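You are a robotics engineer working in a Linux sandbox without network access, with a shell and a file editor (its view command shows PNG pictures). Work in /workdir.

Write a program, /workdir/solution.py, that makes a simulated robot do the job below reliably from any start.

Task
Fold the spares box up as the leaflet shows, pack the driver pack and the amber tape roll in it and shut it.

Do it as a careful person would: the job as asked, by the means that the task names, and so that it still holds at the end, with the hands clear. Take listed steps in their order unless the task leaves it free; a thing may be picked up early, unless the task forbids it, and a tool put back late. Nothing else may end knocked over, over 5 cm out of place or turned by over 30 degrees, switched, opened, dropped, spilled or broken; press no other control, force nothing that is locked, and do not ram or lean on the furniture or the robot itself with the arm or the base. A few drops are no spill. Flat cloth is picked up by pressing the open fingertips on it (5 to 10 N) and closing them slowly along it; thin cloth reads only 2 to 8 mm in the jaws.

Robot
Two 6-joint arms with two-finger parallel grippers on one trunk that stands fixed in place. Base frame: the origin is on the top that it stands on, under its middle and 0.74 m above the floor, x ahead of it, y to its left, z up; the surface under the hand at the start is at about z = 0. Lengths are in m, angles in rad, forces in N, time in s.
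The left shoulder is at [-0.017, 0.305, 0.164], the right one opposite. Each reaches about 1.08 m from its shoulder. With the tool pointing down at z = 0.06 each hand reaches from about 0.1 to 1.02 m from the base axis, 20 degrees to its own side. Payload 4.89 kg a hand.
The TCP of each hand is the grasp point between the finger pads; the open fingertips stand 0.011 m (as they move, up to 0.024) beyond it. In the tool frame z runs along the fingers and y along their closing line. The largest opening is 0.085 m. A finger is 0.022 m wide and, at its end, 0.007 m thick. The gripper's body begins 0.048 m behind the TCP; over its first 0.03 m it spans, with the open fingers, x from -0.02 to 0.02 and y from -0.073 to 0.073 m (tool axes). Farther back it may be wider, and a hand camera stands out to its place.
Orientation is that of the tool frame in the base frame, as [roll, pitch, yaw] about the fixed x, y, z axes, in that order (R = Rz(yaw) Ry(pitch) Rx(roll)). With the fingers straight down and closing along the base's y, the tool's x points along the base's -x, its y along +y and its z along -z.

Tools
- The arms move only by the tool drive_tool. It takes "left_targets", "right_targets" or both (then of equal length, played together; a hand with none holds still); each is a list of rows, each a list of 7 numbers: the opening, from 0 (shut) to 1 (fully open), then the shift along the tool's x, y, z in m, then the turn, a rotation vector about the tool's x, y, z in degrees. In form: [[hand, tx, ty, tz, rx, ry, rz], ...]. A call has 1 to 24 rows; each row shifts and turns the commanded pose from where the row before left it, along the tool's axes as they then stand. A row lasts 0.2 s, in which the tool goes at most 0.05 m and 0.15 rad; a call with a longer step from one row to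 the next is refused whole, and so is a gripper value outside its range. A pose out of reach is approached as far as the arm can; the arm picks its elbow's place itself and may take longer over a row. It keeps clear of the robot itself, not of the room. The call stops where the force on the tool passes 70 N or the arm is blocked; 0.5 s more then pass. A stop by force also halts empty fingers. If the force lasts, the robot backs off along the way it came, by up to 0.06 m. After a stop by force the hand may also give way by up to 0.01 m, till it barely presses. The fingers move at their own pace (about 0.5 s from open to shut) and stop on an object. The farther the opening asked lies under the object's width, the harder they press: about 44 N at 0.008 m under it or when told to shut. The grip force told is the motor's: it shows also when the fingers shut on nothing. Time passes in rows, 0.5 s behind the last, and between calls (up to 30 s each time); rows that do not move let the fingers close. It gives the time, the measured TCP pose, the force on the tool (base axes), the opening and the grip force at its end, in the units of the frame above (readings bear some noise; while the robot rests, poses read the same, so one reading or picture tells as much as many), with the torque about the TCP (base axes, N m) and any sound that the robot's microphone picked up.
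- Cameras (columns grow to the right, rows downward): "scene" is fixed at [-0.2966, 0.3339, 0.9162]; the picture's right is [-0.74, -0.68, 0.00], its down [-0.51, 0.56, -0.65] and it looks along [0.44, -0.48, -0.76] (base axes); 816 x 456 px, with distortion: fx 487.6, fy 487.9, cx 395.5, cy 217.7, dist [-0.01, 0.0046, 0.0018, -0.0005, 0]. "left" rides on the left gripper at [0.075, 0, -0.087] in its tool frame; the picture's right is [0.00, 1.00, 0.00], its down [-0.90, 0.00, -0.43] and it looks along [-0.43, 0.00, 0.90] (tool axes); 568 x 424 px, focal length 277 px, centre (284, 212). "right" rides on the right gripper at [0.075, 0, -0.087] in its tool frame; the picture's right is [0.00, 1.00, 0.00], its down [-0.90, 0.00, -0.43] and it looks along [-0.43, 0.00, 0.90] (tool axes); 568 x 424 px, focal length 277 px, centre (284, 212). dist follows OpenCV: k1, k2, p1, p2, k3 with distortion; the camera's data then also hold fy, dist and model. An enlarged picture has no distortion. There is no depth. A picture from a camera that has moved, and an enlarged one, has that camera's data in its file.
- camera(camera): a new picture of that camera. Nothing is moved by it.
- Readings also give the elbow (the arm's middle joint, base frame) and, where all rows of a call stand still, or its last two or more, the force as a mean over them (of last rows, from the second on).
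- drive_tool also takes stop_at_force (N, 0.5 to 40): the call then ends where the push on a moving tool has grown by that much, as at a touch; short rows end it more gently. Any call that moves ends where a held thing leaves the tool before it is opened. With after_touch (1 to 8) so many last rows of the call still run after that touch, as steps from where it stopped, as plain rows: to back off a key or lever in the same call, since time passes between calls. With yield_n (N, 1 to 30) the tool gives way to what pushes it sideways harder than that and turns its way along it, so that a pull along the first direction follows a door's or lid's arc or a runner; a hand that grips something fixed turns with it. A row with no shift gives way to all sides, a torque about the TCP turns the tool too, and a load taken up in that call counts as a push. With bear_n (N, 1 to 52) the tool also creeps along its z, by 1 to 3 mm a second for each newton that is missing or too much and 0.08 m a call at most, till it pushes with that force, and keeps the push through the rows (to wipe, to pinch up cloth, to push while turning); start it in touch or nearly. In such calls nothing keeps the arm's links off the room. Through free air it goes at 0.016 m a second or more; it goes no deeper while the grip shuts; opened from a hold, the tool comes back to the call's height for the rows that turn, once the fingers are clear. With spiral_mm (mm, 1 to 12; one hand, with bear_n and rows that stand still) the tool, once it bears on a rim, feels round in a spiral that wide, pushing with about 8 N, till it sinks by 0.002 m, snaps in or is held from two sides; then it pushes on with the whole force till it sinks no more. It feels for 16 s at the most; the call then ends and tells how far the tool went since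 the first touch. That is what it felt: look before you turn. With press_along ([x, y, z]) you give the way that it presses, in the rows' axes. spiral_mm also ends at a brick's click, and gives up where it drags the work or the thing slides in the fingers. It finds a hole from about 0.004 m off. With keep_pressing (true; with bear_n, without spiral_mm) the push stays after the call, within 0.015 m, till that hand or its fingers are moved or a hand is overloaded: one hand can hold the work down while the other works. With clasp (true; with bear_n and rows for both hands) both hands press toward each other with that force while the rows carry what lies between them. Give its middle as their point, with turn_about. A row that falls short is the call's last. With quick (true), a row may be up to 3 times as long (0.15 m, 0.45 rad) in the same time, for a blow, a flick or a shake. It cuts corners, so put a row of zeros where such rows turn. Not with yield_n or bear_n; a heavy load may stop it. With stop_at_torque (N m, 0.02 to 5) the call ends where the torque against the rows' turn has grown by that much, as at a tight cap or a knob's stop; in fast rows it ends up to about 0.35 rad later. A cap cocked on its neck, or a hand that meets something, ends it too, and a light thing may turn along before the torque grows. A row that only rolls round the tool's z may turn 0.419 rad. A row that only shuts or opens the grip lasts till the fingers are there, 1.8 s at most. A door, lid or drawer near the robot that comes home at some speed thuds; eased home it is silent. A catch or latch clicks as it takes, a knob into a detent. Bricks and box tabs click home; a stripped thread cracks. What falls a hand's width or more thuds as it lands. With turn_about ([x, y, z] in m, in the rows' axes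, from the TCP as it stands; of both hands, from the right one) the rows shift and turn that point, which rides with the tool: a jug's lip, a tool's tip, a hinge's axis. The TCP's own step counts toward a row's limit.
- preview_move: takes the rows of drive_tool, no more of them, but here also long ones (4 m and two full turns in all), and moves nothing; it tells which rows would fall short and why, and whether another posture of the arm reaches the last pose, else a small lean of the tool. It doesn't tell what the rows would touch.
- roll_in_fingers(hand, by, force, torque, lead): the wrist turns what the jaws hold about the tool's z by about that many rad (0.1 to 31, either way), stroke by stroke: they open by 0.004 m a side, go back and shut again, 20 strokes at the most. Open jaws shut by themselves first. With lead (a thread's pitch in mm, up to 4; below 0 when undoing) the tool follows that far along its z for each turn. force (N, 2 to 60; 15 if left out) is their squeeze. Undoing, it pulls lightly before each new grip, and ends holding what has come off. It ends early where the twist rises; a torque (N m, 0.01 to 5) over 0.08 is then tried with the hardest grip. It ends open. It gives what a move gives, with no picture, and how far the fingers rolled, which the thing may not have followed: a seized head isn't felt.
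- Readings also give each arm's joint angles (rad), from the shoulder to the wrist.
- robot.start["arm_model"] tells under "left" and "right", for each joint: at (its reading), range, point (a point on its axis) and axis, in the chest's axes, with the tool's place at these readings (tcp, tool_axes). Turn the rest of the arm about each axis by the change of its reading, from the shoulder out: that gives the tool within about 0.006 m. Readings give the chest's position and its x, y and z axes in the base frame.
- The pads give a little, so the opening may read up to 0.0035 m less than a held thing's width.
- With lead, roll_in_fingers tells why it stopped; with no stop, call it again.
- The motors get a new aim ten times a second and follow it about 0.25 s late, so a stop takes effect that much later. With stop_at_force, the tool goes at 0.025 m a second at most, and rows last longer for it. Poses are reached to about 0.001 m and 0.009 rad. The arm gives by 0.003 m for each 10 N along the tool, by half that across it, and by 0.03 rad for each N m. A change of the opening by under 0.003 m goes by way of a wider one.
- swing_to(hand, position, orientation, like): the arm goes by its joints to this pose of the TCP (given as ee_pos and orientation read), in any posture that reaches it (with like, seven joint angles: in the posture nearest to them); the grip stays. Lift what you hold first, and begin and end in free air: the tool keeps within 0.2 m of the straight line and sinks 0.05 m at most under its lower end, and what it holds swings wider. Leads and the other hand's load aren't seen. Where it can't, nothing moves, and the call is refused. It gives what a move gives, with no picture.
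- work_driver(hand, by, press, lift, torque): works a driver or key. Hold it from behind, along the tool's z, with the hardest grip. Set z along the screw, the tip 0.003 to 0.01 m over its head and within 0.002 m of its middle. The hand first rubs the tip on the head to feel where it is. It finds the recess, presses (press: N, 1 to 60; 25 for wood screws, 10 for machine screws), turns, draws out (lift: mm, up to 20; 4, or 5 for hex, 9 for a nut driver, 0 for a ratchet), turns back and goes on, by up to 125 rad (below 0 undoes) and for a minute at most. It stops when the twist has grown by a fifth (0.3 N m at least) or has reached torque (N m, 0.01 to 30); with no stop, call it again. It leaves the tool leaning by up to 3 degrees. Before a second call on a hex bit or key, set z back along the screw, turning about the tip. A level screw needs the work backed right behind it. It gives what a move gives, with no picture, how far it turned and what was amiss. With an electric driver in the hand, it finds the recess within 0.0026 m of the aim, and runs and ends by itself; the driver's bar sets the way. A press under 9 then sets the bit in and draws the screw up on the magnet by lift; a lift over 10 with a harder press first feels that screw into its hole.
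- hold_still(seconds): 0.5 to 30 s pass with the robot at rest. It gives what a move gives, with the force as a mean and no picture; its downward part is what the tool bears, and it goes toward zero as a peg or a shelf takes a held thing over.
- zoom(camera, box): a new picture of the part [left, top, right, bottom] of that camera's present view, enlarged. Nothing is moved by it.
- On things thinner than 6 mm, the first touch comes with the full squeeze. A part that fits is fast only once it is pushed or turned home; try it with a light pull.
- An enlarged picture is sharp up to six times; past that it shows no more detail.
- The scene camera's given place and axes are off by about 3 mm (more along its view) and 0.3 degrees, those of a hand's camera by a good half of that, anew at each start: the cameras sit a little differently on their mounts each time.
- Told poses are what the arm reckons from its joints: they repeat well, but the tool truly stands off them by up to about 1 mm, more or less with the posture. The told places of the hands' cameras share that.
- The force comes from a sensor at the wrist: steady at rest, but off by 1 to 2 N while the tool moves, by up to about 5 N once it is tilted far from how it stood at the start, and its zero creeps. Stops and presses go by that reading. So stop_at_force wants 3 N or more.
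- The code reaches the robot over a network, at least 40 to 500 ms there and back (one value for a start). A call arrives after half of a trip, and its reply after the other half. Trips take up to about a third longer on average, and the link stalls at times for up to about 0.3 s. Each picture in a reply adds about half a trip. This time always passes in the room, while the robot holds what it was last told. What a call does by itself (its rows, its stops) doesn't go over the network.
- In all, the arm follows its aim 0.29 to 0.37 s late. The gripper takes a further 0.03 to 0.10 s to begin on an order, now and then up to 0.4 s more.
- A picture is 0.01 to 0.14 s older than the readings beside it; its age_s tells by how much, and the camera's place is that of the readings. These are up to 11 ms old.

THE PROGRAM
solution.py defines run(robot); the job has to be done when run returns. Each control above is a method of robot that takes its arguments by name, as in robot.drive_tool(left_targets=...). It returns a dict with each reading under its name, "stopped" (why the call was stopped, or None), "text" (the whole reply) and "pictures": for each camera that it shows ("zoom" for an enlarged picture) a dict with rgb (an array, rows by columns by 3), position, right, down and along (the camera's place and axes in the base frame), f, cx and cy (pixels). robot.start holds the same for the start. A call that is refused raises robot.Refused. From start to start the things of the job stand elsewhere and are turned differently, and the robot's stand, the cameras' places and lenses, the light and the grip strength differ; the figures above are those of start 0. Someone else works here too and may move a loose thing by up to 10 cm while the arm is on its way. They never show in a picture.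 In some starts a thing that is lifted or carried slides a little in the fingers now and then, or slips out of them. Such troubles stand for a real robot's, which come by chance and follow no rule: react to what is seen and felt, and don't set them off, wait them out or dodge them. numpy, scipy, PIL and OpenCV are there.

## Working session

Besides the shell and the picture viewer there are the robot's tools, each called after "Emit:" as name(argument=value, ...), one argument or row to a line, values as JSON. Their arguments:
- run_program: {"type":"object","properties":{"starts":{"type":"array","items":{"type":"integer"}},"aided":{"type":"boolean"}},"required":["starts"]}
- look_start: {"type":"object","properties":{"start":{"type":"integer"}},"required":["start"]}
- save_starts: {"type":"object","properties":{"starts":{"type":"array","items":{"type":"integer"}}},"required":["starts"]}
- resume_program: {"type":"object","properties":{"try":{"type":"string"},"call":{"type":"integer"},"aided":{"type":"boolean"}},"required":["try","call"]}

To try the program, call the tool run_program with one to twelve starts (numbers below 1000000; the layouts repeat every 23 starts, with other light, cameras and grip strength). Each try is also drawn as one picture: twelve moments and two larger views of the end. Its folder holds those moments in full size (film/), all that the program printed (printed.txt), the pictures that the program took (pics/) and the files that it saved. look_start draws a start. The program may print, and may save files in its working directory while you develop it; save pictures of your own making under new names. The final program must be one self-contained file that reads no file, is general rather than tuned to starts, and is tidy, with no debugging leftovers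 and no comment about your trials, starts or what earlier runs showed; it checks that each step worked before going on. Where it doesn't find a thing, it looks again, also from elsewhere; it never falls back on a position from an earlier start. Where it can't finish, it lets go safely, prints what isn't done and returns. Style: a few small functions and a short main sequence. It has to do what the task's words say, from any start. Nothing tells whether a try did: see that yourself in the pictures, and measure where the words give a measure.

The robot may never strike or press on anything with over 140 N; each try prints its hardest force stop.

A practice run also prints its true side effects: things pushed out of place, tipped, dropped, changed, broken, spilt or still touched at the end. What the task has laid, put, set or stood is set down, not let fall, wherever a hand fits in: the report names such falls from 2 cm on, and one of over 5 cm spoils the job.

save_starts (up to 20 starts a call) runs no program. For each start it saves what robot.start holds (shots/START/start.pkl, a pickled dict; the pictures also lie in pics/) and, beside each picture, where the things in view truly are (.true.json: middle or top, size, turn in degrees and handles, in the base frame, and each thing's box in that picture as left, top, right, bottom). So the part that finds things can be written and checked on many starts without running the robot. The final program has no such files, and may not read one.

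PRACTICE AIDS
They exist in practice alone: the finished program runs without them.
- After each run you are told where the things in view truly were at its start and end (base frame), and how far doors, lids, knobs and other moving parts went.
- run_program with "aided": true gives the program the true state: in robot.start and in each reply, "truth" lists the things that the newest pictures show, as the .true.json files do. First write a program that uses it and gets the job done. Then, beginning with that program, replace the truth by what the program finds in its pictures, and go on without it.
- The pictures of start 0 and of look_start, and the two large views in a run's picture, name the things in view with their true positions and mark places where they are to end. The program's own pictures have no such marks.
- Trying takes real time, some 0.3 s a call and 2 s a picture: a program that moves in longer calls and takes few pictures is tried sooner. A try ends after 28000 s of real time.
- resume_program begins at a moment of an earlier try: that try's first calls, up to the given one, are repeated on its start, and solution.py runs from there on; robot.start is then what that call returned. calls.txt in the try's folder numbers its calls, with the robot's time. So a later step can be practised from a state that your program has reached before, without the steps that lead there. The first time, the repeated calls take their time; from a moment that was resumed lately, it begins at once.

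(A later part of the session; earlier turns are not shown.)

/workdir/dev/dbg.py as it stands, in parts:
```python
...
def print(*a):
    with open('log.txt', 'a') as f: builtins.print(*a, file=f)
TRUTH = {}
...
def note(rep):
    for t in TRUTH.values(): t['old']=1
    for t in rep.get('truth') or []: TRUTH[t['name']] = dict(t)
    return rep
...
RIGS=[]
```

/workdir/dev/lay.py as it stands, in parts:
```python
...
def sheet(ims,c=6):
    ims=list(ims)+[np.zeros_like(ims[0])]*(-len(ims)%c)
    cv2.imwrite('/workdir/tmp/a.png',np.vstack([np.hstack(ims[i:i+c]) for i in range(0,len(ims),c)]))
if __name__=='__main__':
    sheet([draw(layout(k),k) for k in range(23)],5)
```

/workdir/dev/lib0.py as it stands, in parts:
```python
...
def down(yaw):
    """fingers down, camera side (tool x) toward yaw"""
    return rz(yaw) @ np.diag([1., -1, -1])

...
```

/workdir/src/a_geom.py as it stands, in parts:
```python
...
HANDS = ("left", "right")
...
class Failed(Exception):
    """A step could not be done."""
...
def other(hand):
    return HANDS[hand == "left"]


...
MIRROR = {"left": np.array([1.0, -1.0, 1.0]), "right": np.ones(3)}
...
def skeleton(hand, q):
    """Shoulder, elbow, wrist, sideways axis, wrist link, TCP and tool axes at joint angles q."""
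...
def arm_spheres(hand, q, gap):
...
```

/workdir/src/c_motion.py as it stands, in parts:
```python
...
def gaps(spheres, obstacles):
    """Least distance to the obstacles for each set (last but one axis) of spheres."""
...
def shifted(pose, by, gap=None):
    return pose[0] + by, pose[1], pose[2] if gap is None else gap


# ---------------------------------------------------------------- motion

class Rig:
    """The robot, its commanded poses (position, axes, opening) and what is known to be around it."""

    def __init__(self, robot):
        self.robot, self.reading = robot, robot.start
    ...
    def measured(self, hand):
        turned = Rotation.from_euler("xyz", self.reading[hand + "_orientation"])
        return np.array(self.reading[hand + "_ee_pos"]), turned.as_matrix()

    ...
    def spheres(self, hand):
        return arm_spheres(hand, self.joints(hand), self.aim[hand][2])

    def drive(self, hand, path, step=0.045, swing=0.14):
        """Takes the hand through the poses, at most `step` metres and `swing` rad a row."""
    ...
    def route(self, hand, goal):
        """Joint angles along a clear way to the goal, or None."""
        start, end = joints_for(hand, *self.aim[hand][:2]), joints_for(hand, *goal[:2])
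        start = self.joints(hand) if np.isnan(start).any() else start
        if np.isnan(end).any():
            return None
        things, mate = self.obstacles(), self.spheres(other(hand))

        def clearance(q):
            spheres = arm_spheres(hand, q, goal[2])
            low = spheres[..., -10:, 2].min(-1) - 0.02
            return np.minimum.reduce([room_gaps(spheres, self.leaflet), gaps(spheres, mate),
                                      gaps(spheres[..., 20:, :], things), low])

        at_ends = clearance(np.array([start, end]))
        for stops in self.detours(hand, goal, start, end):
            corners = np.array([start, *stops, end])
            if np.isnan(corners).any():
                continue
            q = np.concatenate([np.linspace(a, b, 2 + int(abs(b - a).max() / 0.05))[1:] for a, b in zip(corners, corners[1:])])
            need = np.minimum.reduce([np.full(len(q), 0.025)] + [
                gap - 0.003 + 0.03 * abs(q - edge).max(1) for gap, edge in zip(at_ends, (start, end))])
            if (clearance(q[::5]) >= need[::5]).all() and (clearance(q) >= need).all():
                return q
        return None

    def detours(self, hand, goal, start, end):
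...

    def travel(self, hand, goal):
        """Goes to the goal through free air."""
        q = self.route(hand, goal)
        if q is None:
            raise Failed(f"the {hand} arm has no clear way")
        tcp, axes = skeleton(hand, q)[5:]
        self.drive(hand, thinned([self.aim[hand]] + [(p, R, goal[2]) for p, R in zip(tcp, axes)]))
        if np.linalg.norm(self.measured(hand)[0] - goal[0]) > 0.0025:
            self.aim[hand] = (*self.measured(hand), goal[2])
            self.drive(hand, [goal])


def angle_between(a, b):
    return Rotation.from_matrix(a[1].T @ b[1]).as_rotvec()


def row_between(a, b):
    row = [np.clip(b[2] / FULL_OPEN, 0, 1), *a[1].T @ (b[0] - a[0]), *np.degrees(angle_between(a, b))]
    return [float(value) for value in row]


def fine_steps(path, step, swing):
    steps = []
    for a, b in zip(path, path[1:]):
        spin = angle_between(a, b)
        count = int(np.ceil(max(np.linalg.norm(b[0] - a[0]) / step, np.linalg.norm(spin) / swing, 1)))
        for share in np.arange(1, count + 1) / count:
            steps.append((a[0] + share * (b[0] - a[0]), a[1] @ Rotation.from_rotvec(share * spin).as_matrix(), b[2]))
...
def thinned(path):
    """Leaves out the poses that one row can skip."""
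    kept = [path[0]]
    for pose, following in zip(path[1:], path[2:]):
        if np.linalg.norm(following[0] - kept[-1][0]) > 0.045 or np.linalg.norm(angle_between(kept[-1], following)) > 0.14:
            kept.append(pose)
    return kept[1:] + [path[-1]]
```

```bash
cd /workdir && mkdir -p old/dev && mv dev/e*.py dev/x*.py dev/lib0.py dev/maps.py old/dev/ && python3 - <<'E'
s=open('src/c_motion.py').read()
s=s.replace('''        at_ends = clearance(np.array([start, end]))
        for stops in self.detours(hand, goal, start, end):''','''        at_ends = clearance(np.array([start, end]))
        for stops in self.detours(hand, goal, start, end) if gaps(arm_spheres(hand, end, goal[2]), mate) > 0.008 else []:''')
old=s[s.index('    def travel(self'):s.index('def angle_between')]
new='''    def travel(self, hand, goal):
        """Goes to the goal through free air; tells whether there was a way."""
        if np.linalg.norm(self.aim[hand][0] - goal[0]) + np.linalg.norm(angle_between(self.aim[hand], goal)) < 1e-4:
            return True
        q = self.route(hand, goal)
        if q is None:
            return False
        tcp, axes = skeleton(hand, q)[5:]
        self.drive(hand, thinned([self.aim[hand]] + [(p, R, goal[2]) for p, R in zip(tcp, axes)]))
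        if np.linalg.norm(self.measured(hand)[0] - goal[0]) > 0.0025:
            self.aim[hand] = (*self.measured(hand), goal[2])
            self.drive(hand, [goal])
        return True

    def gather(self, goals):
        """Takes the hands to these poses one after the other; a hand without one, or in the way, steps aside."""
        goals = {**ASIDE, **goals}
        for blocker in (None, *HANDS):
            if blocker:
                self.travel(blocker, shifted(ASIDE[blocker], 0, self.aim[blocker][2]))
            first = other(blocker or "right")
            if [self.travel(hand, goals[hand]) for hand in (first, other(first), first)][1:] == [True, True]:
                return
        raise Failed("the arms have no clear way")


'''
s=s.replace(old,new)
s=s.replace('''# ---------------------------------------------------------------- motion

''','''# ---------------------------------------------------------------- motion

ASIDE = {hand: (np.array([0.38, -0.5, 0.36]) * MIRROR[hand], down(180), 0.0) for hand in HANDS}


''')
open('src/c_motion.py','w').write(s)
E
cat >> dev/dbg.py <<'E'
NSHOT=[0]
def keep(rig, cam, tag=''):
    rep=note(rig.robot.camera(camera=cam)); pic=dict(rep['pictures'][cam]); out=dict(pic)
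    out['rgb']=cv2.imencode('.png',pic['rgb'])[1]; out['cam']=cam; out['tag']=tag
    out['reading']={k:v for k,v in rig.reading.items() if k not in ('pictures','text','truth')}; out['truth']={k:dict(v) for k,v in TRUTH.items()}; out['folds']=dict(rig.folds); out['box']=rig.box
    pickle.dump(out,open(f'p{NSHOT[0]:03d}.pkl','wb')); NSHOT[0]+=1
    return pic
E
cat > dev/s1.py <<'E'
def run(robot):
    rig=Rig(robot); RIGS.append(rig); note(robot.start)
    for h in HANDS: rig.drive(h,[shifted(rig.aim[h],(0.42-rig.aim[h][0][2])*Z,0.0)])
    for p,yaw in [((0.33,-0.5,0.42),90),((0.25,-0.2,0.42),-90),((0.2,-0.15,0.42),180)]:
        rig.gather({h:(np.array(p)*MIRROR[h],down(yaw*MIRROR[h][1]),0.0) for h in HANDS})
        for c in ('left','right')+(('scene',) if yaw!=-90 else ()): keep(rig,c,'survey')
    print(rig.reading['t'])
E
dev/b s1 zz
```

```text
(no output)
```

Emit:
run_program(
  starts=[0,1],
  aided=true,
)

```text
start 0: the program ran to its end; ended at 38 s after 18 calls; force stops 0; side effects: none; picture: runs/043_start0/film.png
truly, at the start (base frame, m): spares box middle [0.103, -0.196, 0.002], turned -158.0 degrees; driver pack middle [0.032, 0.099, 0.009], turned 91.0 degrees; box leaflet middle [0.397, -0.109, 0.133], turned -86.0 degrees; motor carton middle [0.63, -0.74, 0.06], turned -94.0 degrees; spares box left side middle [0.206, -0.153, 0.002], turned to 0.0 degrees (shut 90.0, open 0.0); spares box left front ear middle [0.165, -0.054, 0.002], turned to -0.0 degrees (shut 90.0, open 0.0); spares box left lid wing middle [0.278, -0.354, 0.002], turned to 0.0 degrees (shut 90.0, open 0.0); spares box left back ear middle [0.247, -0.252, 0.002], turned to 0.0 degrees (shut 90.0, open 0.0)
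truly, at the end (base frame, m): spares box middle [0.103, -0.196, 0.002], turned -158.0 degrees; driver pack middle [0.032, 0.099, 0.009], turned 91.0 degrees; spares box inside top [0.103, -0.198, 0.003], turned -158.0 degrees; amber tape roll middle [0.291, 0.201, 0.008], turned 78.0 degrees; box leaflet middle [0.397, -0.109, 0.133], turned -86.0 degrees; spares box left side middle [0.206, -0.153, 0.002], turned to 0.0 degrees (shut 90.0, open 0.0); spares box left front ear middle [0.165, -0.054, 0.002], turned to -0.0 degrees (shut 90.0, open 0.0); spares box left back ear middle [0.247, -0.252, 0.002], turned to 0.0 degrees (shut 90.0, open 0.0); spares box front wall middle [0.062, -0.097, 0.002], turned to -0.0 degrees (shut 90.0, open 0.0); spares box back wall middle [0.144, -0.295, 0.002], turned to -0.0 degrees (shut 90.0, open 0.0)
truly, parts that move: spares box left side turns from 90 (shut) to 0 (open) degrees: 0 at the start, 0 to 0 on the way, 0 at the end; spares box left front ear turns from 90 (shut) to 0 (open) degrees: -0 at the start, -0 to -0 on the way, -0 at the end; spares box left lid wing turns from 90 (shut) to 0 (open) degrees: 0 at the start, 0 to 0 on the way, 0 at the end; spares box left back ear turns from 90 (shut) to 0 (open) degrees: 0 at the start, 0 to 0 on the way, 0 at the end; spares box lid flap turns from 90 (shut) to 0 (open) degrees: 0 at the start, 0 to 0 on the way, 0 at the end; spares box lid turns from 90 (shut) to 0 (open) degrees: 0 at the start, 0 to 0 on the way, 0 at the end; spares box back wall turns from 90 (shut) to 0 (open) degrees: -0 at the start, -0 to -0 on the way, -0 at the end; spares box front wall turns from 90 (shut) to 0 (open) degrees: -0 at the start, -0 to -0 on the way, -0 at the end

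start 1: the program ran to its end; ended at 11 s after 4 calls; force stops 0; side effects: none; picture: runs/043_start1/film.png
truly, at the start (base frame, m): spares box middle [0.02, -0.24, 0.002], turned -18.0 degrees; driver pack middle [0.207, -0.422, 0.009], turned -19.0 degrees; spares box inside top [0.02, -0.238, 0.003], turned -18.0 degrees; amber tape roll middle [0.115, -0.649, 0.008], turned 26.0 degrees; spares box right lid wing middle [0.181, -0.068, 0.002], turned to 0.0 degrees (shut 90.0, open 0.0); spares box right back ear middle [0.159, -0.172, 0.002], turned to 0.0 degrees (shut 90.0, open 0.0); spares box lid flap middle [0.113, 0.052, 0.002], turned to 0.0 degrees (shut 90.0, open 0.0)
truly, at the end (base frame, m): spares box middle [0.02, -0.24, 0.002], turned -18.0 degrees; driver pack middle [0.207, -0.422, 0.009], turned -19.0 degrees; spares box inside top [0.02, -0.238, 0.003], turned -18.0 degrees; amber tape roll middle [0.115, -0.649, 0.008], turned 26.0 degrees
truly, parts that move: spares box right lid wing turns from 90 (shut) to 0 (open) degrees: 0 at the start, 0 to 0 on the way, 0 at the end; spares box right back ear turns from 90 (shut) to 0 (open) degrees: 0 at the start, 0 to 0 on the way, 0 at the end; spares box lid flap turns from 90 (shut) to 0 (open) degrees: 0 at the start, 0 to 0 on the way, 0 at the end
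```

```bash
cd /workdir && dev/l 2 | cut -c1-250 | grep -v '^left_\|^right_\|^chest'
cat > dev/data.py <<'E'
from lay import *
np.set_printoptions(precision=3,suppress=True,linewidth=200)
def load(f):
    d=pickle.load(open(f,'rb')); d['rgb']=cv2.imdecode(d['rgb'],1); d['file']=f; return d
def pics(run,start='*'): return [load(f) for f in sorted(glob.glob(f'/workdir/runs/{int(run):03d}_start{start}/p*.pkl'))]
def sheet_rgb(ims,c=3,w=None):
    w=w or ims[0].shape[1]; h=int(ims[0].shape[0]*w/ims[0].shape[1])
    sheet([cv2.resize(np.ascontiguousarray(i[:,:,::-1]),(w,h),interpolation=cv2.INTER_AREA) for i in ims],c)
if __name__=='__main__':
    P=pics(sys.argv[1],sys.argv[2]); idx=[int(a) for a in sys.argv[3:]] or range(len(P))
    sheet_rgb([cv2.putText(P[i]['rgb'].copy(),f"{i} {P[i]['tag']}",(5,15),0,0.5,(255,0,0)) for i in idx],3 if len(idx)!=4 else 2,520)
E
cd dev && python3 data.py 43 0 0 1 3 4 5 6
```

```text
## /workdir/runs/043_start0
37.4
## /workdir/runs/043_start1
on.py", line 865, in run
    rig.gather({h:(np.array(p)*MIRROR[h],down(yaw*MIRROR[h][1]),0.0) for h in HANDS})
    ~~~~~~~~~~^^^^^^^^^^^^^^^^^^^^^^^^^^^^^^^^^^^^^^^^^^^^^^^^^^^^^^^^^^^^^^^^^^^^^^^
  File "solution.py", line 388, in gather
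    if [self.travel(hand, goals[hand]) for hand in (first, other(first), first)][1:] == [True, True]:
        ~~~~~~~~~~~^^^^^^^^^^^^^^^^^^^
  File "solution.py", line 375, in travel
    self.drive(hand, thinned([self.aim[hand]] + [(p, R, goal[2]) for p, R in zip(tcp, axes)]))
    ~~~~~~~~~~^^^^^^^^^^^^^^^^^^^^^^^^^^^^^^^^^^^^^^^^^^^^^^^^^^^^^^^^^^^^^^^^^^^^^^^^^^^^^^^^
  File "solution.py", line 318, in drive
    raise Failed(f"the {hand} arm was held up ({stop or 'out of reach'})")
<run_path>.Failed: the left arm was held up (stopped in row 18 (left hand): the arm was blocked (forearm on something outside); the commanded pose is now the measured one)

t: 9.2
left joints allow a turn about the tool's z of: [3.84, -2.269]
the left forearm leant on something, up to 92 N
hardest press of base, trunk or arm so far: 89 N
stops so far: 1
stopped in row 18 (left hand): the arm was blocked (forearm on something outside); the commanded pose is now the measured one
left aim [0.4171 0.3897 0.4405] [-0.3009 -0.3377  1.603   1.2614  1.5676  0.7947]
right aim [ 0.2076 -0.9112  0.4207] [-1.5432  0.0216  1.3608  1.3859  1.5709 -1.5426]
```

View /workdir/tmp/a.png

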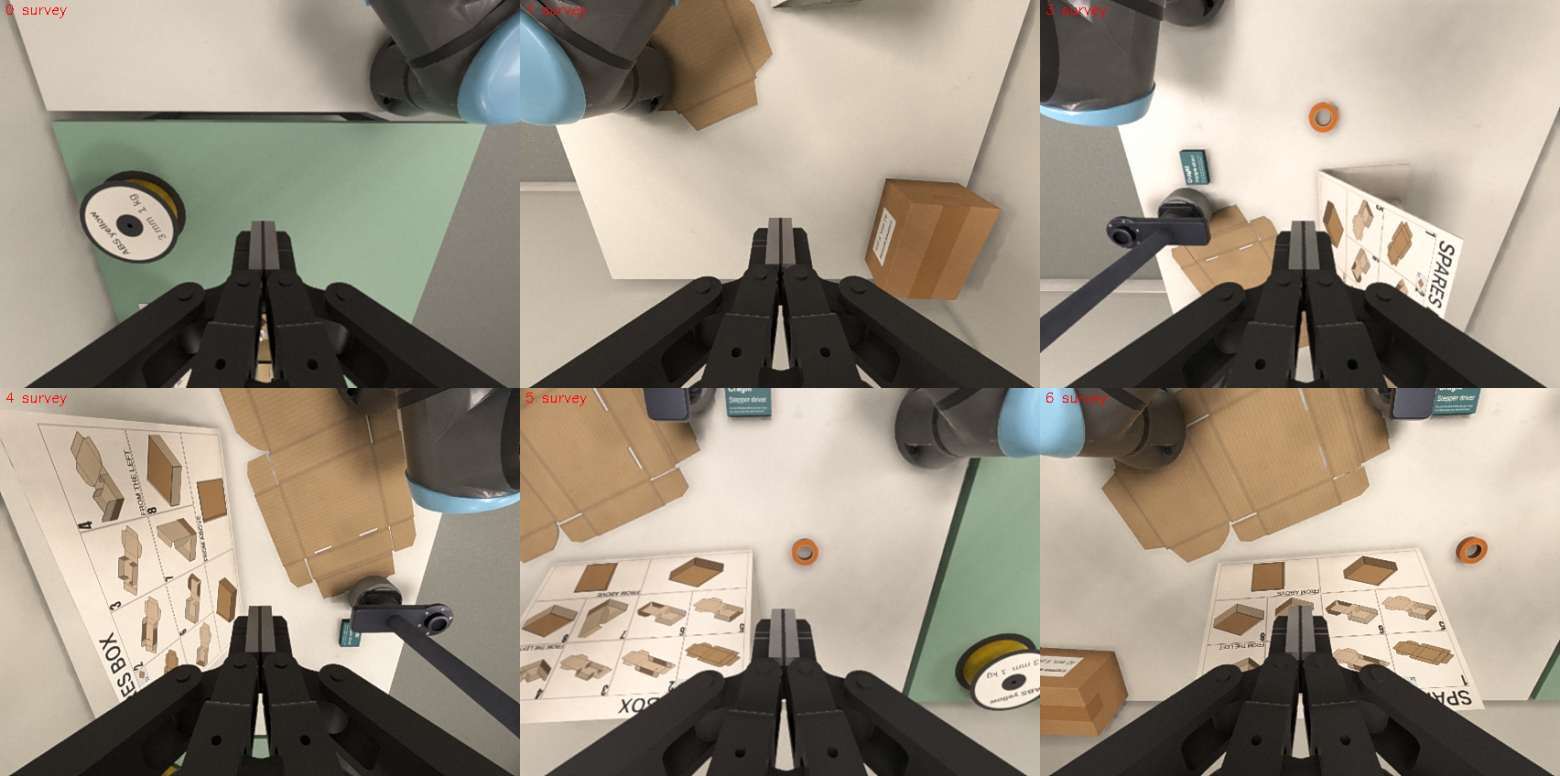

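```bash
cd /workdir && ls runs/043_start1 runs/043_start1/film | tr '\n' ' '
```

```text
runs/043_start1: calls.txt film film.png log.txt pics printed.txt solution.py  runs/043_start1/film: 00_0s.png 01_0s.png 02_0s.png 03_9s.png 04_9s.png 05_9s.png 06_9s.png 07_9s.png 08_9s.png 09_11s.png 10_11s.png 11_11s.png 
```

View /workdir/runs/043_start1/film.png

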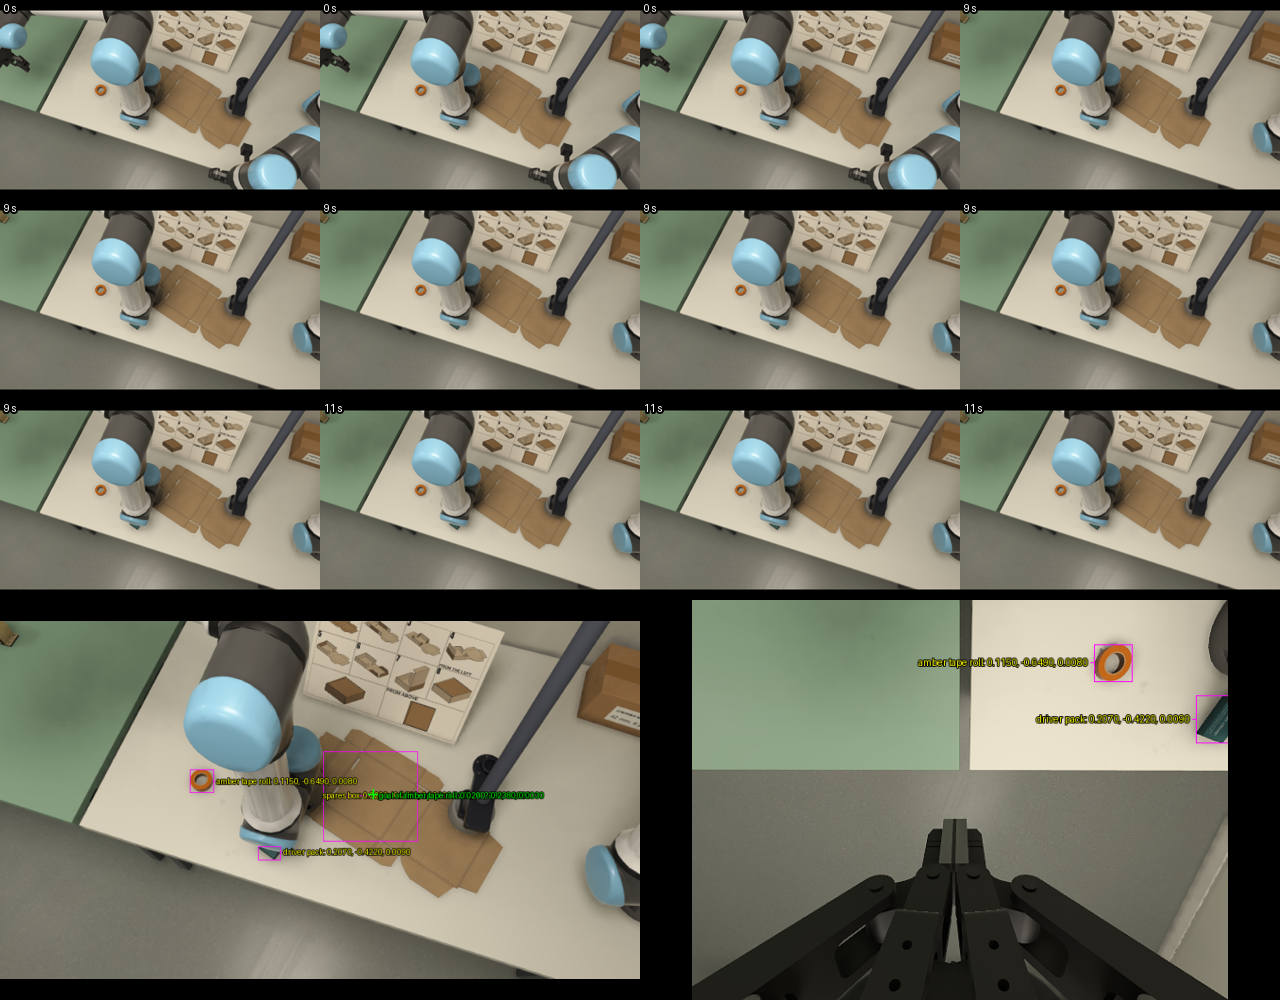

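```bash
cd /workdir && cat > dev/s1.py <<'E'
def run(robot):
    rig=Rig(robot); RIGS.append(rig); note(robot.start)
    for h in HANDS: rig.drive(h,[shifted(rig.aim[h],(0.42-rig.aim[h][0][2])*Z,0.0)])
    for p,yaw in [((0.2,-0.15,0.45),180),((0.22,-0.2,0.45),-90),((0.38,-0.25,0.45),60)]:
        rig.gather({h:(np.array(p)*MIRROR[h],down(yaw*MIRROR[h][1]),0.0) for h in HANDS})
        for c in ('left','right','scene'): keep(rig,c,'survey')
        s=rig.spheres('left'); print((s[:,1]+s[:,3]).max())
    print(rig.reading['t'])
E
dev/b s1 zz
```

```text
(no output)
```

Emit:
run_program(
  starts=[0,1,6,14,21,4],
  aided=true,
)

```text
start 0: the program ran to its end; ended at 34 s after 19 calls; force stops 0; side effects: none; picture: runs/044_start0/film.png
truly, at the start (base frame, m): spares box middle [0.103, -0.196, 0.002], turned -158.0 degrees; driver pack middle [0.032, 0.099, 0.009], turned 91.0 degrees; box leaflet middle [0.397, -0.109, 0.133], turned -86.0 degrees; motor carton middle [0.63, -0.74, 0.06], turned -94.0 degrees; spares box left side middle [0.206, -0.153, 0.002], turned to 0.0 degrees (shut 90.0, open 0.0); spares box left front ear middle [0.165, -0.054, 0.002], turned to -0.0 degrees (shut 90.0, open 0.0); spares box left lid wing middle [0.278, -0.354, 0.002], turned to 0.0 degrees (shut 90.0, open 0.0); spares box left back ear middle [0.247, -0.252, 0.002], turned to 0.0 degrees (shut 90.0, open 0.0)
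truly, at the end (base frame, m): spares box middle [0.103, -0.196, 0.002], turned -158.0 degrees; driver pack middle [0.032, 0.099, 0.009], turned 91.0 degrees; spares box inside top [0.103, -0.198, 0.003], turned -158.0 degrees; amber tape roll middle [0.291, 0.201, 0.008], turned 78.0 degrees; box leaflet middle [0.397, -0.109, 0.133], turned -86.0 degrees
truly, parts that move: spares box left side turns from 90 (shut) to 0 (open) degrees: 0 at the start, 0 to 0 on the way, 0 at the end; spares box left front ear turns from 90 (shut) to 0 (open) degrees: -0 at the start, -0 to -0 on the way, -0 at the end; spares box left lid wing turns from 90 (shut) to 0 (open) degrees: 0 at the start, 0 to 0 on the way, 0 at the end; spares box left back ear turns from 90 (shut) to 0 (open) degrees: 0 at the start, 0 to 0 on the way, 0 at the end

start 1: the program ran to its end; ended at 8 s after 4 calls; force stops 0; side effects: none; picture: runs/044_start1/film.png
truly, at the start (base frame, m): spares box middle [0.02, -0.24, 0.002], turned -18.0 degrees; driver pack middle [0.207, -0.422, 0.009], turned -19.0 degrees; spares box inside top [0.02, -0.238, 0.003], turned -18.0 degrees; amber tape roll middle [0.115, -0.649, 0.008], turned 26.0 degrees; spares box right lid wing middle [0.181, -0.068, 0.002], turned to 0.0 degrees (shut 90.0, open 0.0); spares box right back ear middle [0.159, -0.172, 0.002], turned to 0.0 degrees (shut 90.0, open 0.0); spares box lid flap middle [0.113, 0.052, 0.002], turned to 0.0 degrees (shut 90.0, open 0.0)
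truly, at the end (base frame, m): spares box middle [0.02, -0.24, 0.002], turned -18.0 degrees; driver pack middle [0.207, -0.422, 0.009], turned -19.0 degrees; spares box inside top [0.02, -0.238, 0.003], turned -18.0 degrees; amber tape roll middle [0.115, -0.649, 0.008], turned 26.0 degrees
truly, parts that move: spares box right lid wing turns from 90 (shut) to 0 (open) degrees: 0 at the start, 0 to 0 on the way, 0 at the end; spares box right back ear turns from 90 (shut) to 0 (open) degrees: 0 at the start, 0 to 0 on the way, 0 at the end; spares box lid flap turns from 90 (shut) to 0 (open) degrees: 0 at the start, 0 to 0 on the way, 0 at the end

start 6: the program ran to its end; ended at 38 s after 19 calls; force stops 0; side effects: none; picture: runs/044_start6/film.png
truly, at the start (base frame, m): spares box middle [0.222, 0.001, 0.002], turned -37.0 degrees; driver pack middle [0.051, -0.194, 0.009], turned -41.0 degrees; spares box inside top [0.223, 0.003, 0.003], turned -37.0 degrees; amber tape roll middle [0.325, -0.196, 0.008], turned 6.0 degrees; spares box right lid wing middle [0.431, 0.109, 0.002], turned to 0.0 degrees (shut 90.0, open 0.0); spares box right back ear middle [0.375, 0.019, 0.002], turned to 0.0 degrees (shut 90.0, open 0.0); spares box lid middle [0.348, 0.168, 0.002], turned to -0.0 degrees (shut 90.0, open 0.0); spares box lid flap middle [0.407, 0.246, 0.002], turned to 0.0 degrees (shut 90.0, open 0.0); spares box right side middle [0.311, -0.066, 0.002], turned to 0.0 degrees (shut 90.0, open 0.0); spares box back wall middle [0.286, 0.087, 0.002], turned to -0.0 degrees (shut 90.0, open 0.0)
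truly, at the end (base frame, m): spares box middle [0.222, 0.001, 0.002], turned -37.0 degrees; driver pack middle [0.051, -0.194, 0.009], turned -41.0 degrees; spares box inside top [0.223, 0.003, 0.003], turned -37.0 degrees; amber tape roll middle [0.325, -0.196, 0.008], turned 6.0 degrees; spares box lid flap middle [0.407, 0.246, 0.002], turned to 0.0 degrees (shut 90.0, open 0.0)
truly, parts that move: spares box right lid wing turns from 90 (shut) to 0 (open) degrees: 0 at the start, 0 to 0 on the way, 0 at the end; spares box right back ear turns from 90 (shut) to 0 (open) degrees: 0 at the start, 0 to 0 on the way, 0 at the end; spares box lid turns from 90 (shut) to 0 (open) degrees: -0 at the start, -0 to -0 on the way, -0 at the end; spares box lid flap turns from 90 (shut) to 0 (open) degrees: 0 at the start, 0 to 0 on the way, 0 at the end; spares box right side turns from 90 (shut) to 0 (open) degrees: 0 at the start, 0 to 0 on the way, 0 at the end; spares box back wall turns from 90 (shut) to 0 (open) degrees: -0 at the start, -0 to -0 on the way, -0 at the end; spares box left back ear turns from 90 (shut) to 0 (open) degrees: 0 at the start, 0 to 0 on the way, 0 at the end

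start 14: the program ran to its end; ended at 50 s after 21 calls; force stops 0; side effects: none; picture: runs/044_start14/film.png
truly, at the start (base frame, m): spares box middle [0.078, 0.233, 0.002], turned 158.0 degrees; driver pack middle [0.307, 0.521, 0.009], turned -8.0 degrees; spares box inside top [0.078, 0.231, 0.003], turned 158.0 degrees; amber tape roll middle [0.162, 0.622, 0.008], turned 63.0 degrees; box leaflet middle [0.492, 0.183, 0.133], turned -99.0 degrees; spares box left side middle [0.182, 0.191, 0.002], turned to -0.0 degrees (shut 90.0, open 0.0); spares box left back ear middle [0.142, 0.092, 0.002], turned to 0.0 degrees (shut 90.0, open 0.0); spares box left front ear middle [0.222, 0.291, 0.002], turned to -0.0 degrees (shut 90.0, open 0.0); spares box left lid wing middle [0.093, -0.002, 0.002], turned to 0.0 degrees (shut 90.0, open 0.0)
truly, at the end (base frame, m): spares box middle [0.078, 0.233, 0.002], turned 158.0 degrees; driver pack middle [0.307, 0.521, 0.009], turned -8.0 degrees; spares box inside top [0.078, 0.231, 0.003], turned 158.0 degrees; amber tape roll middle [0.162, 0.622, 0.008], turned 63.0 degrees; box leaflet middle [0.492, 0.183, 0.133], turned -99.0 degrees
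truly, parts that move: spares box left side turns from 90 (shut) to 0 (open) degrees: -0 at the start, -0 to -0 on the way, -0 at the end; spares box left back ear turns from 90 (shut) to 0 (open) degrees: 0 at the start, 0 to 0 on the way, 0 at the end; spares box left front ear turns from 90 (shut) to 0 (open) degrees: -0 at the start, -0 to -0 on the way, -0 at the end; spares box left lid wing turns from 90 (shut) to 0 (open) degrees: 0 at the start, 0 to 0 on the way, 0 at the end

start 21: the program ran to its end; ended at 36 s after 19 calls; force stops 0; side effects: none; picture: runs/044_start21/film.png
truly, at the start (base frame, m): spares box middle [0.062, -0.172, 0.002], turned -157.0 degrees; driver pack middle [0.234, 0.242, 0.009], turned 103.0 degrees; spares box inside top [0.063, -0.174, 0.003], turned -157.0 degrees; amber tape roll middle [0.125, 0.118, 0.008], turned 71.0 degrees; box leaflet middle [0.438, -0.122, 0.133], turned -97.0 degrees; spares box left lid wing middle [0.238, -0.329, 0.002], turned to 0.0 degrees (shut 90.0, open 0.0); motor carton middle [0.63, -0.74, 0.06], turned -94.0 degrees; spares box left back ear middle [0.207, -0.227, 0.002], turned to 0.0 degrees (shut 90.0, open 0.0); spares box lid middle [0.143, -0.365, 0.002], turned to 0.0 degrees (shut 90.0, open 0.0)
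truly, at the end (base frame, m): spares box middle [0.062, -0.172, 0.002], turned -157.0 degrees; driver pack middle [0.234, 0.242, 0.009], turned 103.0 degrees; spares box inside top [0.063, -0.174, 0.003], turned -157.0 degrees; amber tape roll middle [0.125, 0.118, 0.008], turned 71.0 degrees; box leaflet middle [0.438, -0.122, 0.133], turned -97.0 degrees
truly, parts that move: spares box left lid wing turns from 90 (shut) to 0 (open) degrees: 0 at the start, 0 to 0 on the way, 0 at the end; spares box left back ear turns from 90 (shut) to 0 (open) degrees: 0 at the start, 0 to 0 on the way, 0 at the end; spares box lid turns from 90 (shut) to 0 (open) degrees: 0 at the start, 0 to 0 on the way, 0 at the end

start 4: the program ran to its end; ended at 35 s after 19 calls; force stops 0; side effects: none; picture: runs/044_start4/film.png
truly, at the start (base frame, m): spares box middle [0.248, -0.04, 0.002], turned 160.0 degrees; spares box inside top [0.248, -0.042, 0.003], turned 160.0 degrees; amber tape roll middle [0.004, 0.179, 0.008], turned 50.0 degrees; box leaflet middle [0.564, -0.037, 0.133], turned -85.0 degrees; spares box left front ear middle [0.39, 0.022, 0.002], turned to -0.0 degrees (shut 90.0, open 0.0); spares box left side middle [0.354, -0.079, 0.002], turned to 0.0 degrees (shut 90.0, open 0.0); spares box left back ear middle [0.317, -0.179, 0.002], turned to 0.0 degrees (shut 90.0, open 0.0); spares box front wall middle [0.285, 0.06, 0.002], turned to -0.0 degrees (shut 90.0, open 0.0); spares box wall top middle [0.295, 0.087, 0.002], turned to -0.0 degrees (shut 90.0, open 0.0); spares box inner wall middle [0.305, 0.114, 0.002], turned to -0.0 degrees (shut 90.0, open 0.0); spares box left lid wing middle [0.271, -0.275, 0.002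], turned to 0.0 degrees (shut 90.0, open 0.0); spares box back wall middle [0.211, -0.141, 0.002], turned to -0.0 degrees (shut 90.0, open 0.0)
truly, at the end (base frame, m): spares box middle [0.248, -0.04, 0.002], turned 160.0 degrees; driver pack middle [0.224, 0.221, 0.009], turned 68.0 degrees; spares box inside top [0.248, -0.042, 0.003], turned 160.0 degrees; amber tape roll middle [0.004, 0.179, 0.008], turned 50.0 degrees
truly, parts that move: spares box left front ear turns from 90 (shut) to 0 (open) degrees: -0 at the start, -0 to -0 on the way, -0 at the end; spares box left side turns from 90 (shut) to 0 (open) degrees: 0 at the start, 0 to 0 on the way, 0 at the end; spares box left back ear turns from 90 (shut) to 0 (open) degrees: 0 at the start, 0 to 0 on the way, 0 at the end; spares box front wall turns from 90 (shut) to 0 (open) degrees: -0 at the start, -0 to -0 on the way, -0 at the end; spares box wall top turns from 90 (shut) to 0 (open) degrees: -0 at the start, -0 to -0 on the way, -0 at the end; spares box inner wall turns from 90 (shut) to 0 (open) degrees: -0 at the start, -0 to -0 on the way, -0 at the end; spares box left lid wing turns from 90 (shut) to 0 (open) degrees: 0 at the start, 0 to 0 on the way, 0 at the end; spares box back wall turns from 90 (shut) to 0 (open) degrees: -0 at the start, -0 to -0 on the way, -0 at the end
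```

```bash
cd /workdir; dev/l 6 | cut -c1-6 | tr '\n' ' '; cd dev; python3 -c "
from data import *
I=[]
for s in (1,14):
    P=pics(44,s); I+=[P[i]['rgb'] for i in (0,1,3,4,6,7)]
sheet_rgb(I,4,440)"
```

```text
## /wo 0.5865 0.5633 0.494 34.1 ## /wo ion.py     ri     ~~   File     if          File     se     ~~   File     ra <run_p  t: 6.1 left_e left_o left_c left_f left_o left_g left_j left_e right_ right_ right_ right_ right_ right_ right_ right_ left j the le chest  chest  hardes stops  stoppe left a right  ## /wo 0.5873 0.5637 0.494 47.7 ## /wo 0.5870 0.5626 0.494 35.2 ## /wo 0.5862 0.5634 0.494 34.5 ## /wo 0.5870 0.5626 0.494 37.0 Traceback (most recent call last):
  File "<string>", line 5, in <module>
    P=pics(44,s); I+=[P[i]['rgb'] for i in (0,1,3,4,6,7)]
                      ~^^^
IndexError: list index out of range
```

View /workdir/tmp/a.png

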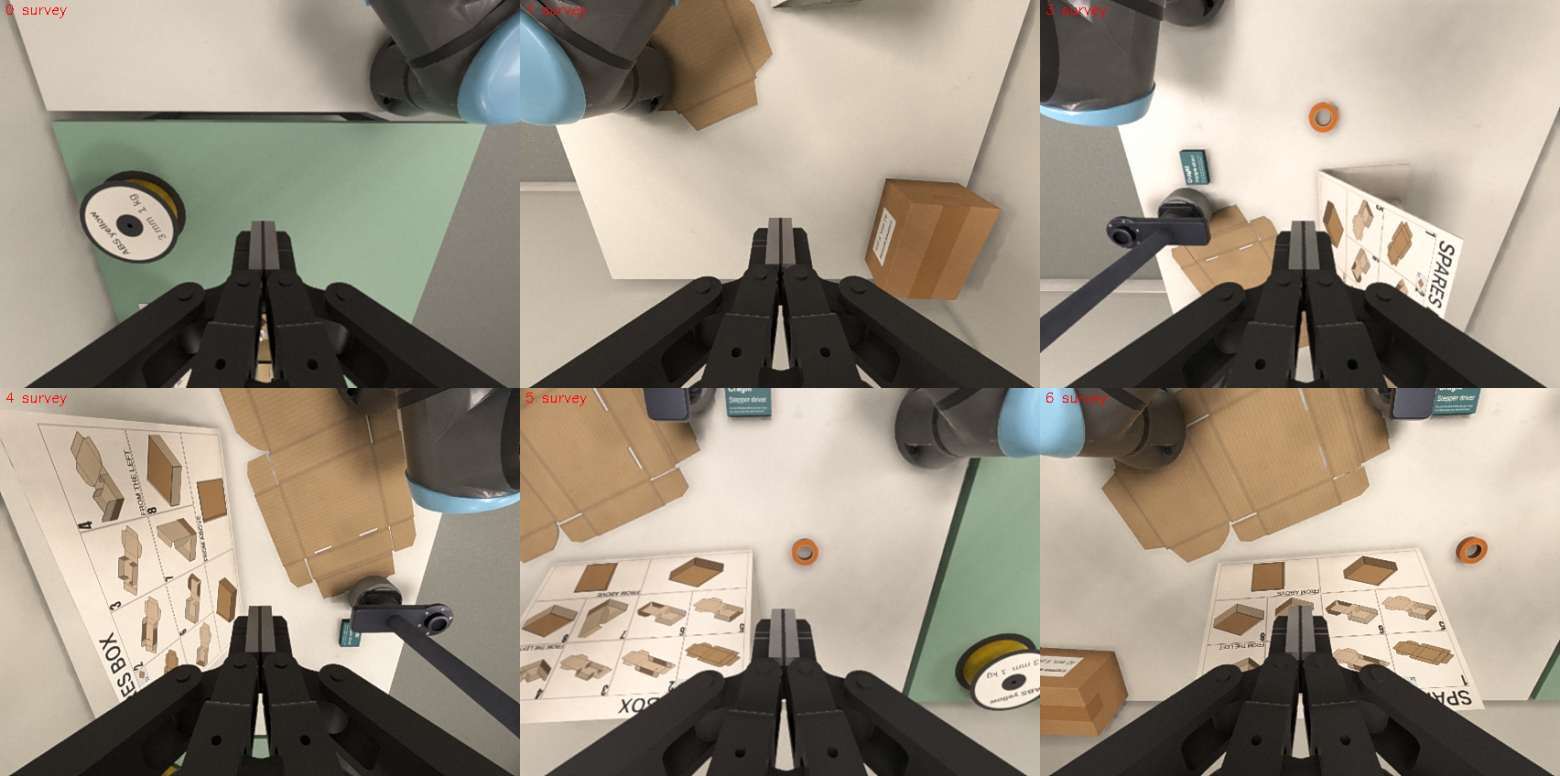

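```bash
cd /workdir/dev; grep -h 'leant\|^left_joint\|^stopped' ../runs/04[34]_start1/log.txt | cut -c1-150; python3 -c "
from data import *
import re
for r in (43,44):
    t=open(f'../runs/0{r}_start1/log.txt').read(); q=np.delete(eval(re.search(r'left_joint angles: (.*)',t)[1]),2)
    s=arm_spheres('left',q,0); i=(s[:,1]+s[:,3]).argmax(); print(i,s[i],s[i,1]+s[i,3])
for k in (1,24,47):
    d=pickle.load(open(f'/workdir/shots/{k}/start.pkl','rb')); q=np.delete(d['left_joint angles'],2); s=arm_spheres('left',q,0); print(k,q,(s[:,1]+s[:,3]).max())
I=[pickle.load(open(f'/workdir/shots/{k}/start.pkl','rb'))['pictures']['left']['rgb'] for k in (1,24)]
for s in (6,14):
    P=pics(44,s); I+=[P[i]['rgb'] for i in (0,3,4,6,7)]
sheet_rgb(I,4,440)"
```

```text
left_joint angles: [-0.3, -0.339, 0.0, 1.604, 1.262, 1.567, 0.796]
the left forearm leant on something, up to 92 N
stopped in row 18 (left hand): the arm was blocked (forearm on something outside); the commanded pose is now the measured one
left_joint angles: [0.682, -0.283, 0.0, 1.527, 1.244, 1.571, 0.682]
the left forearm leant on something, up to 92 N
stopped in row 7 (left hand): the arm was blocked (forearm on something outside); the commanded pose is now the measured one
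24 [0.279 0.498 0.683 0.045] 0.5432567520635887
15 [-0.042  0.483  0.572  0.066] 0.549162324854481
1 [0.719 0.138 1.447 1.587 1.571 0.719] 0.494
24 [0.731 0.154 1.443 1.597 1.571 0.731] 0.494
47 [0.705 0.122 1.497 1.62  1.571 0.705] 0.494
```

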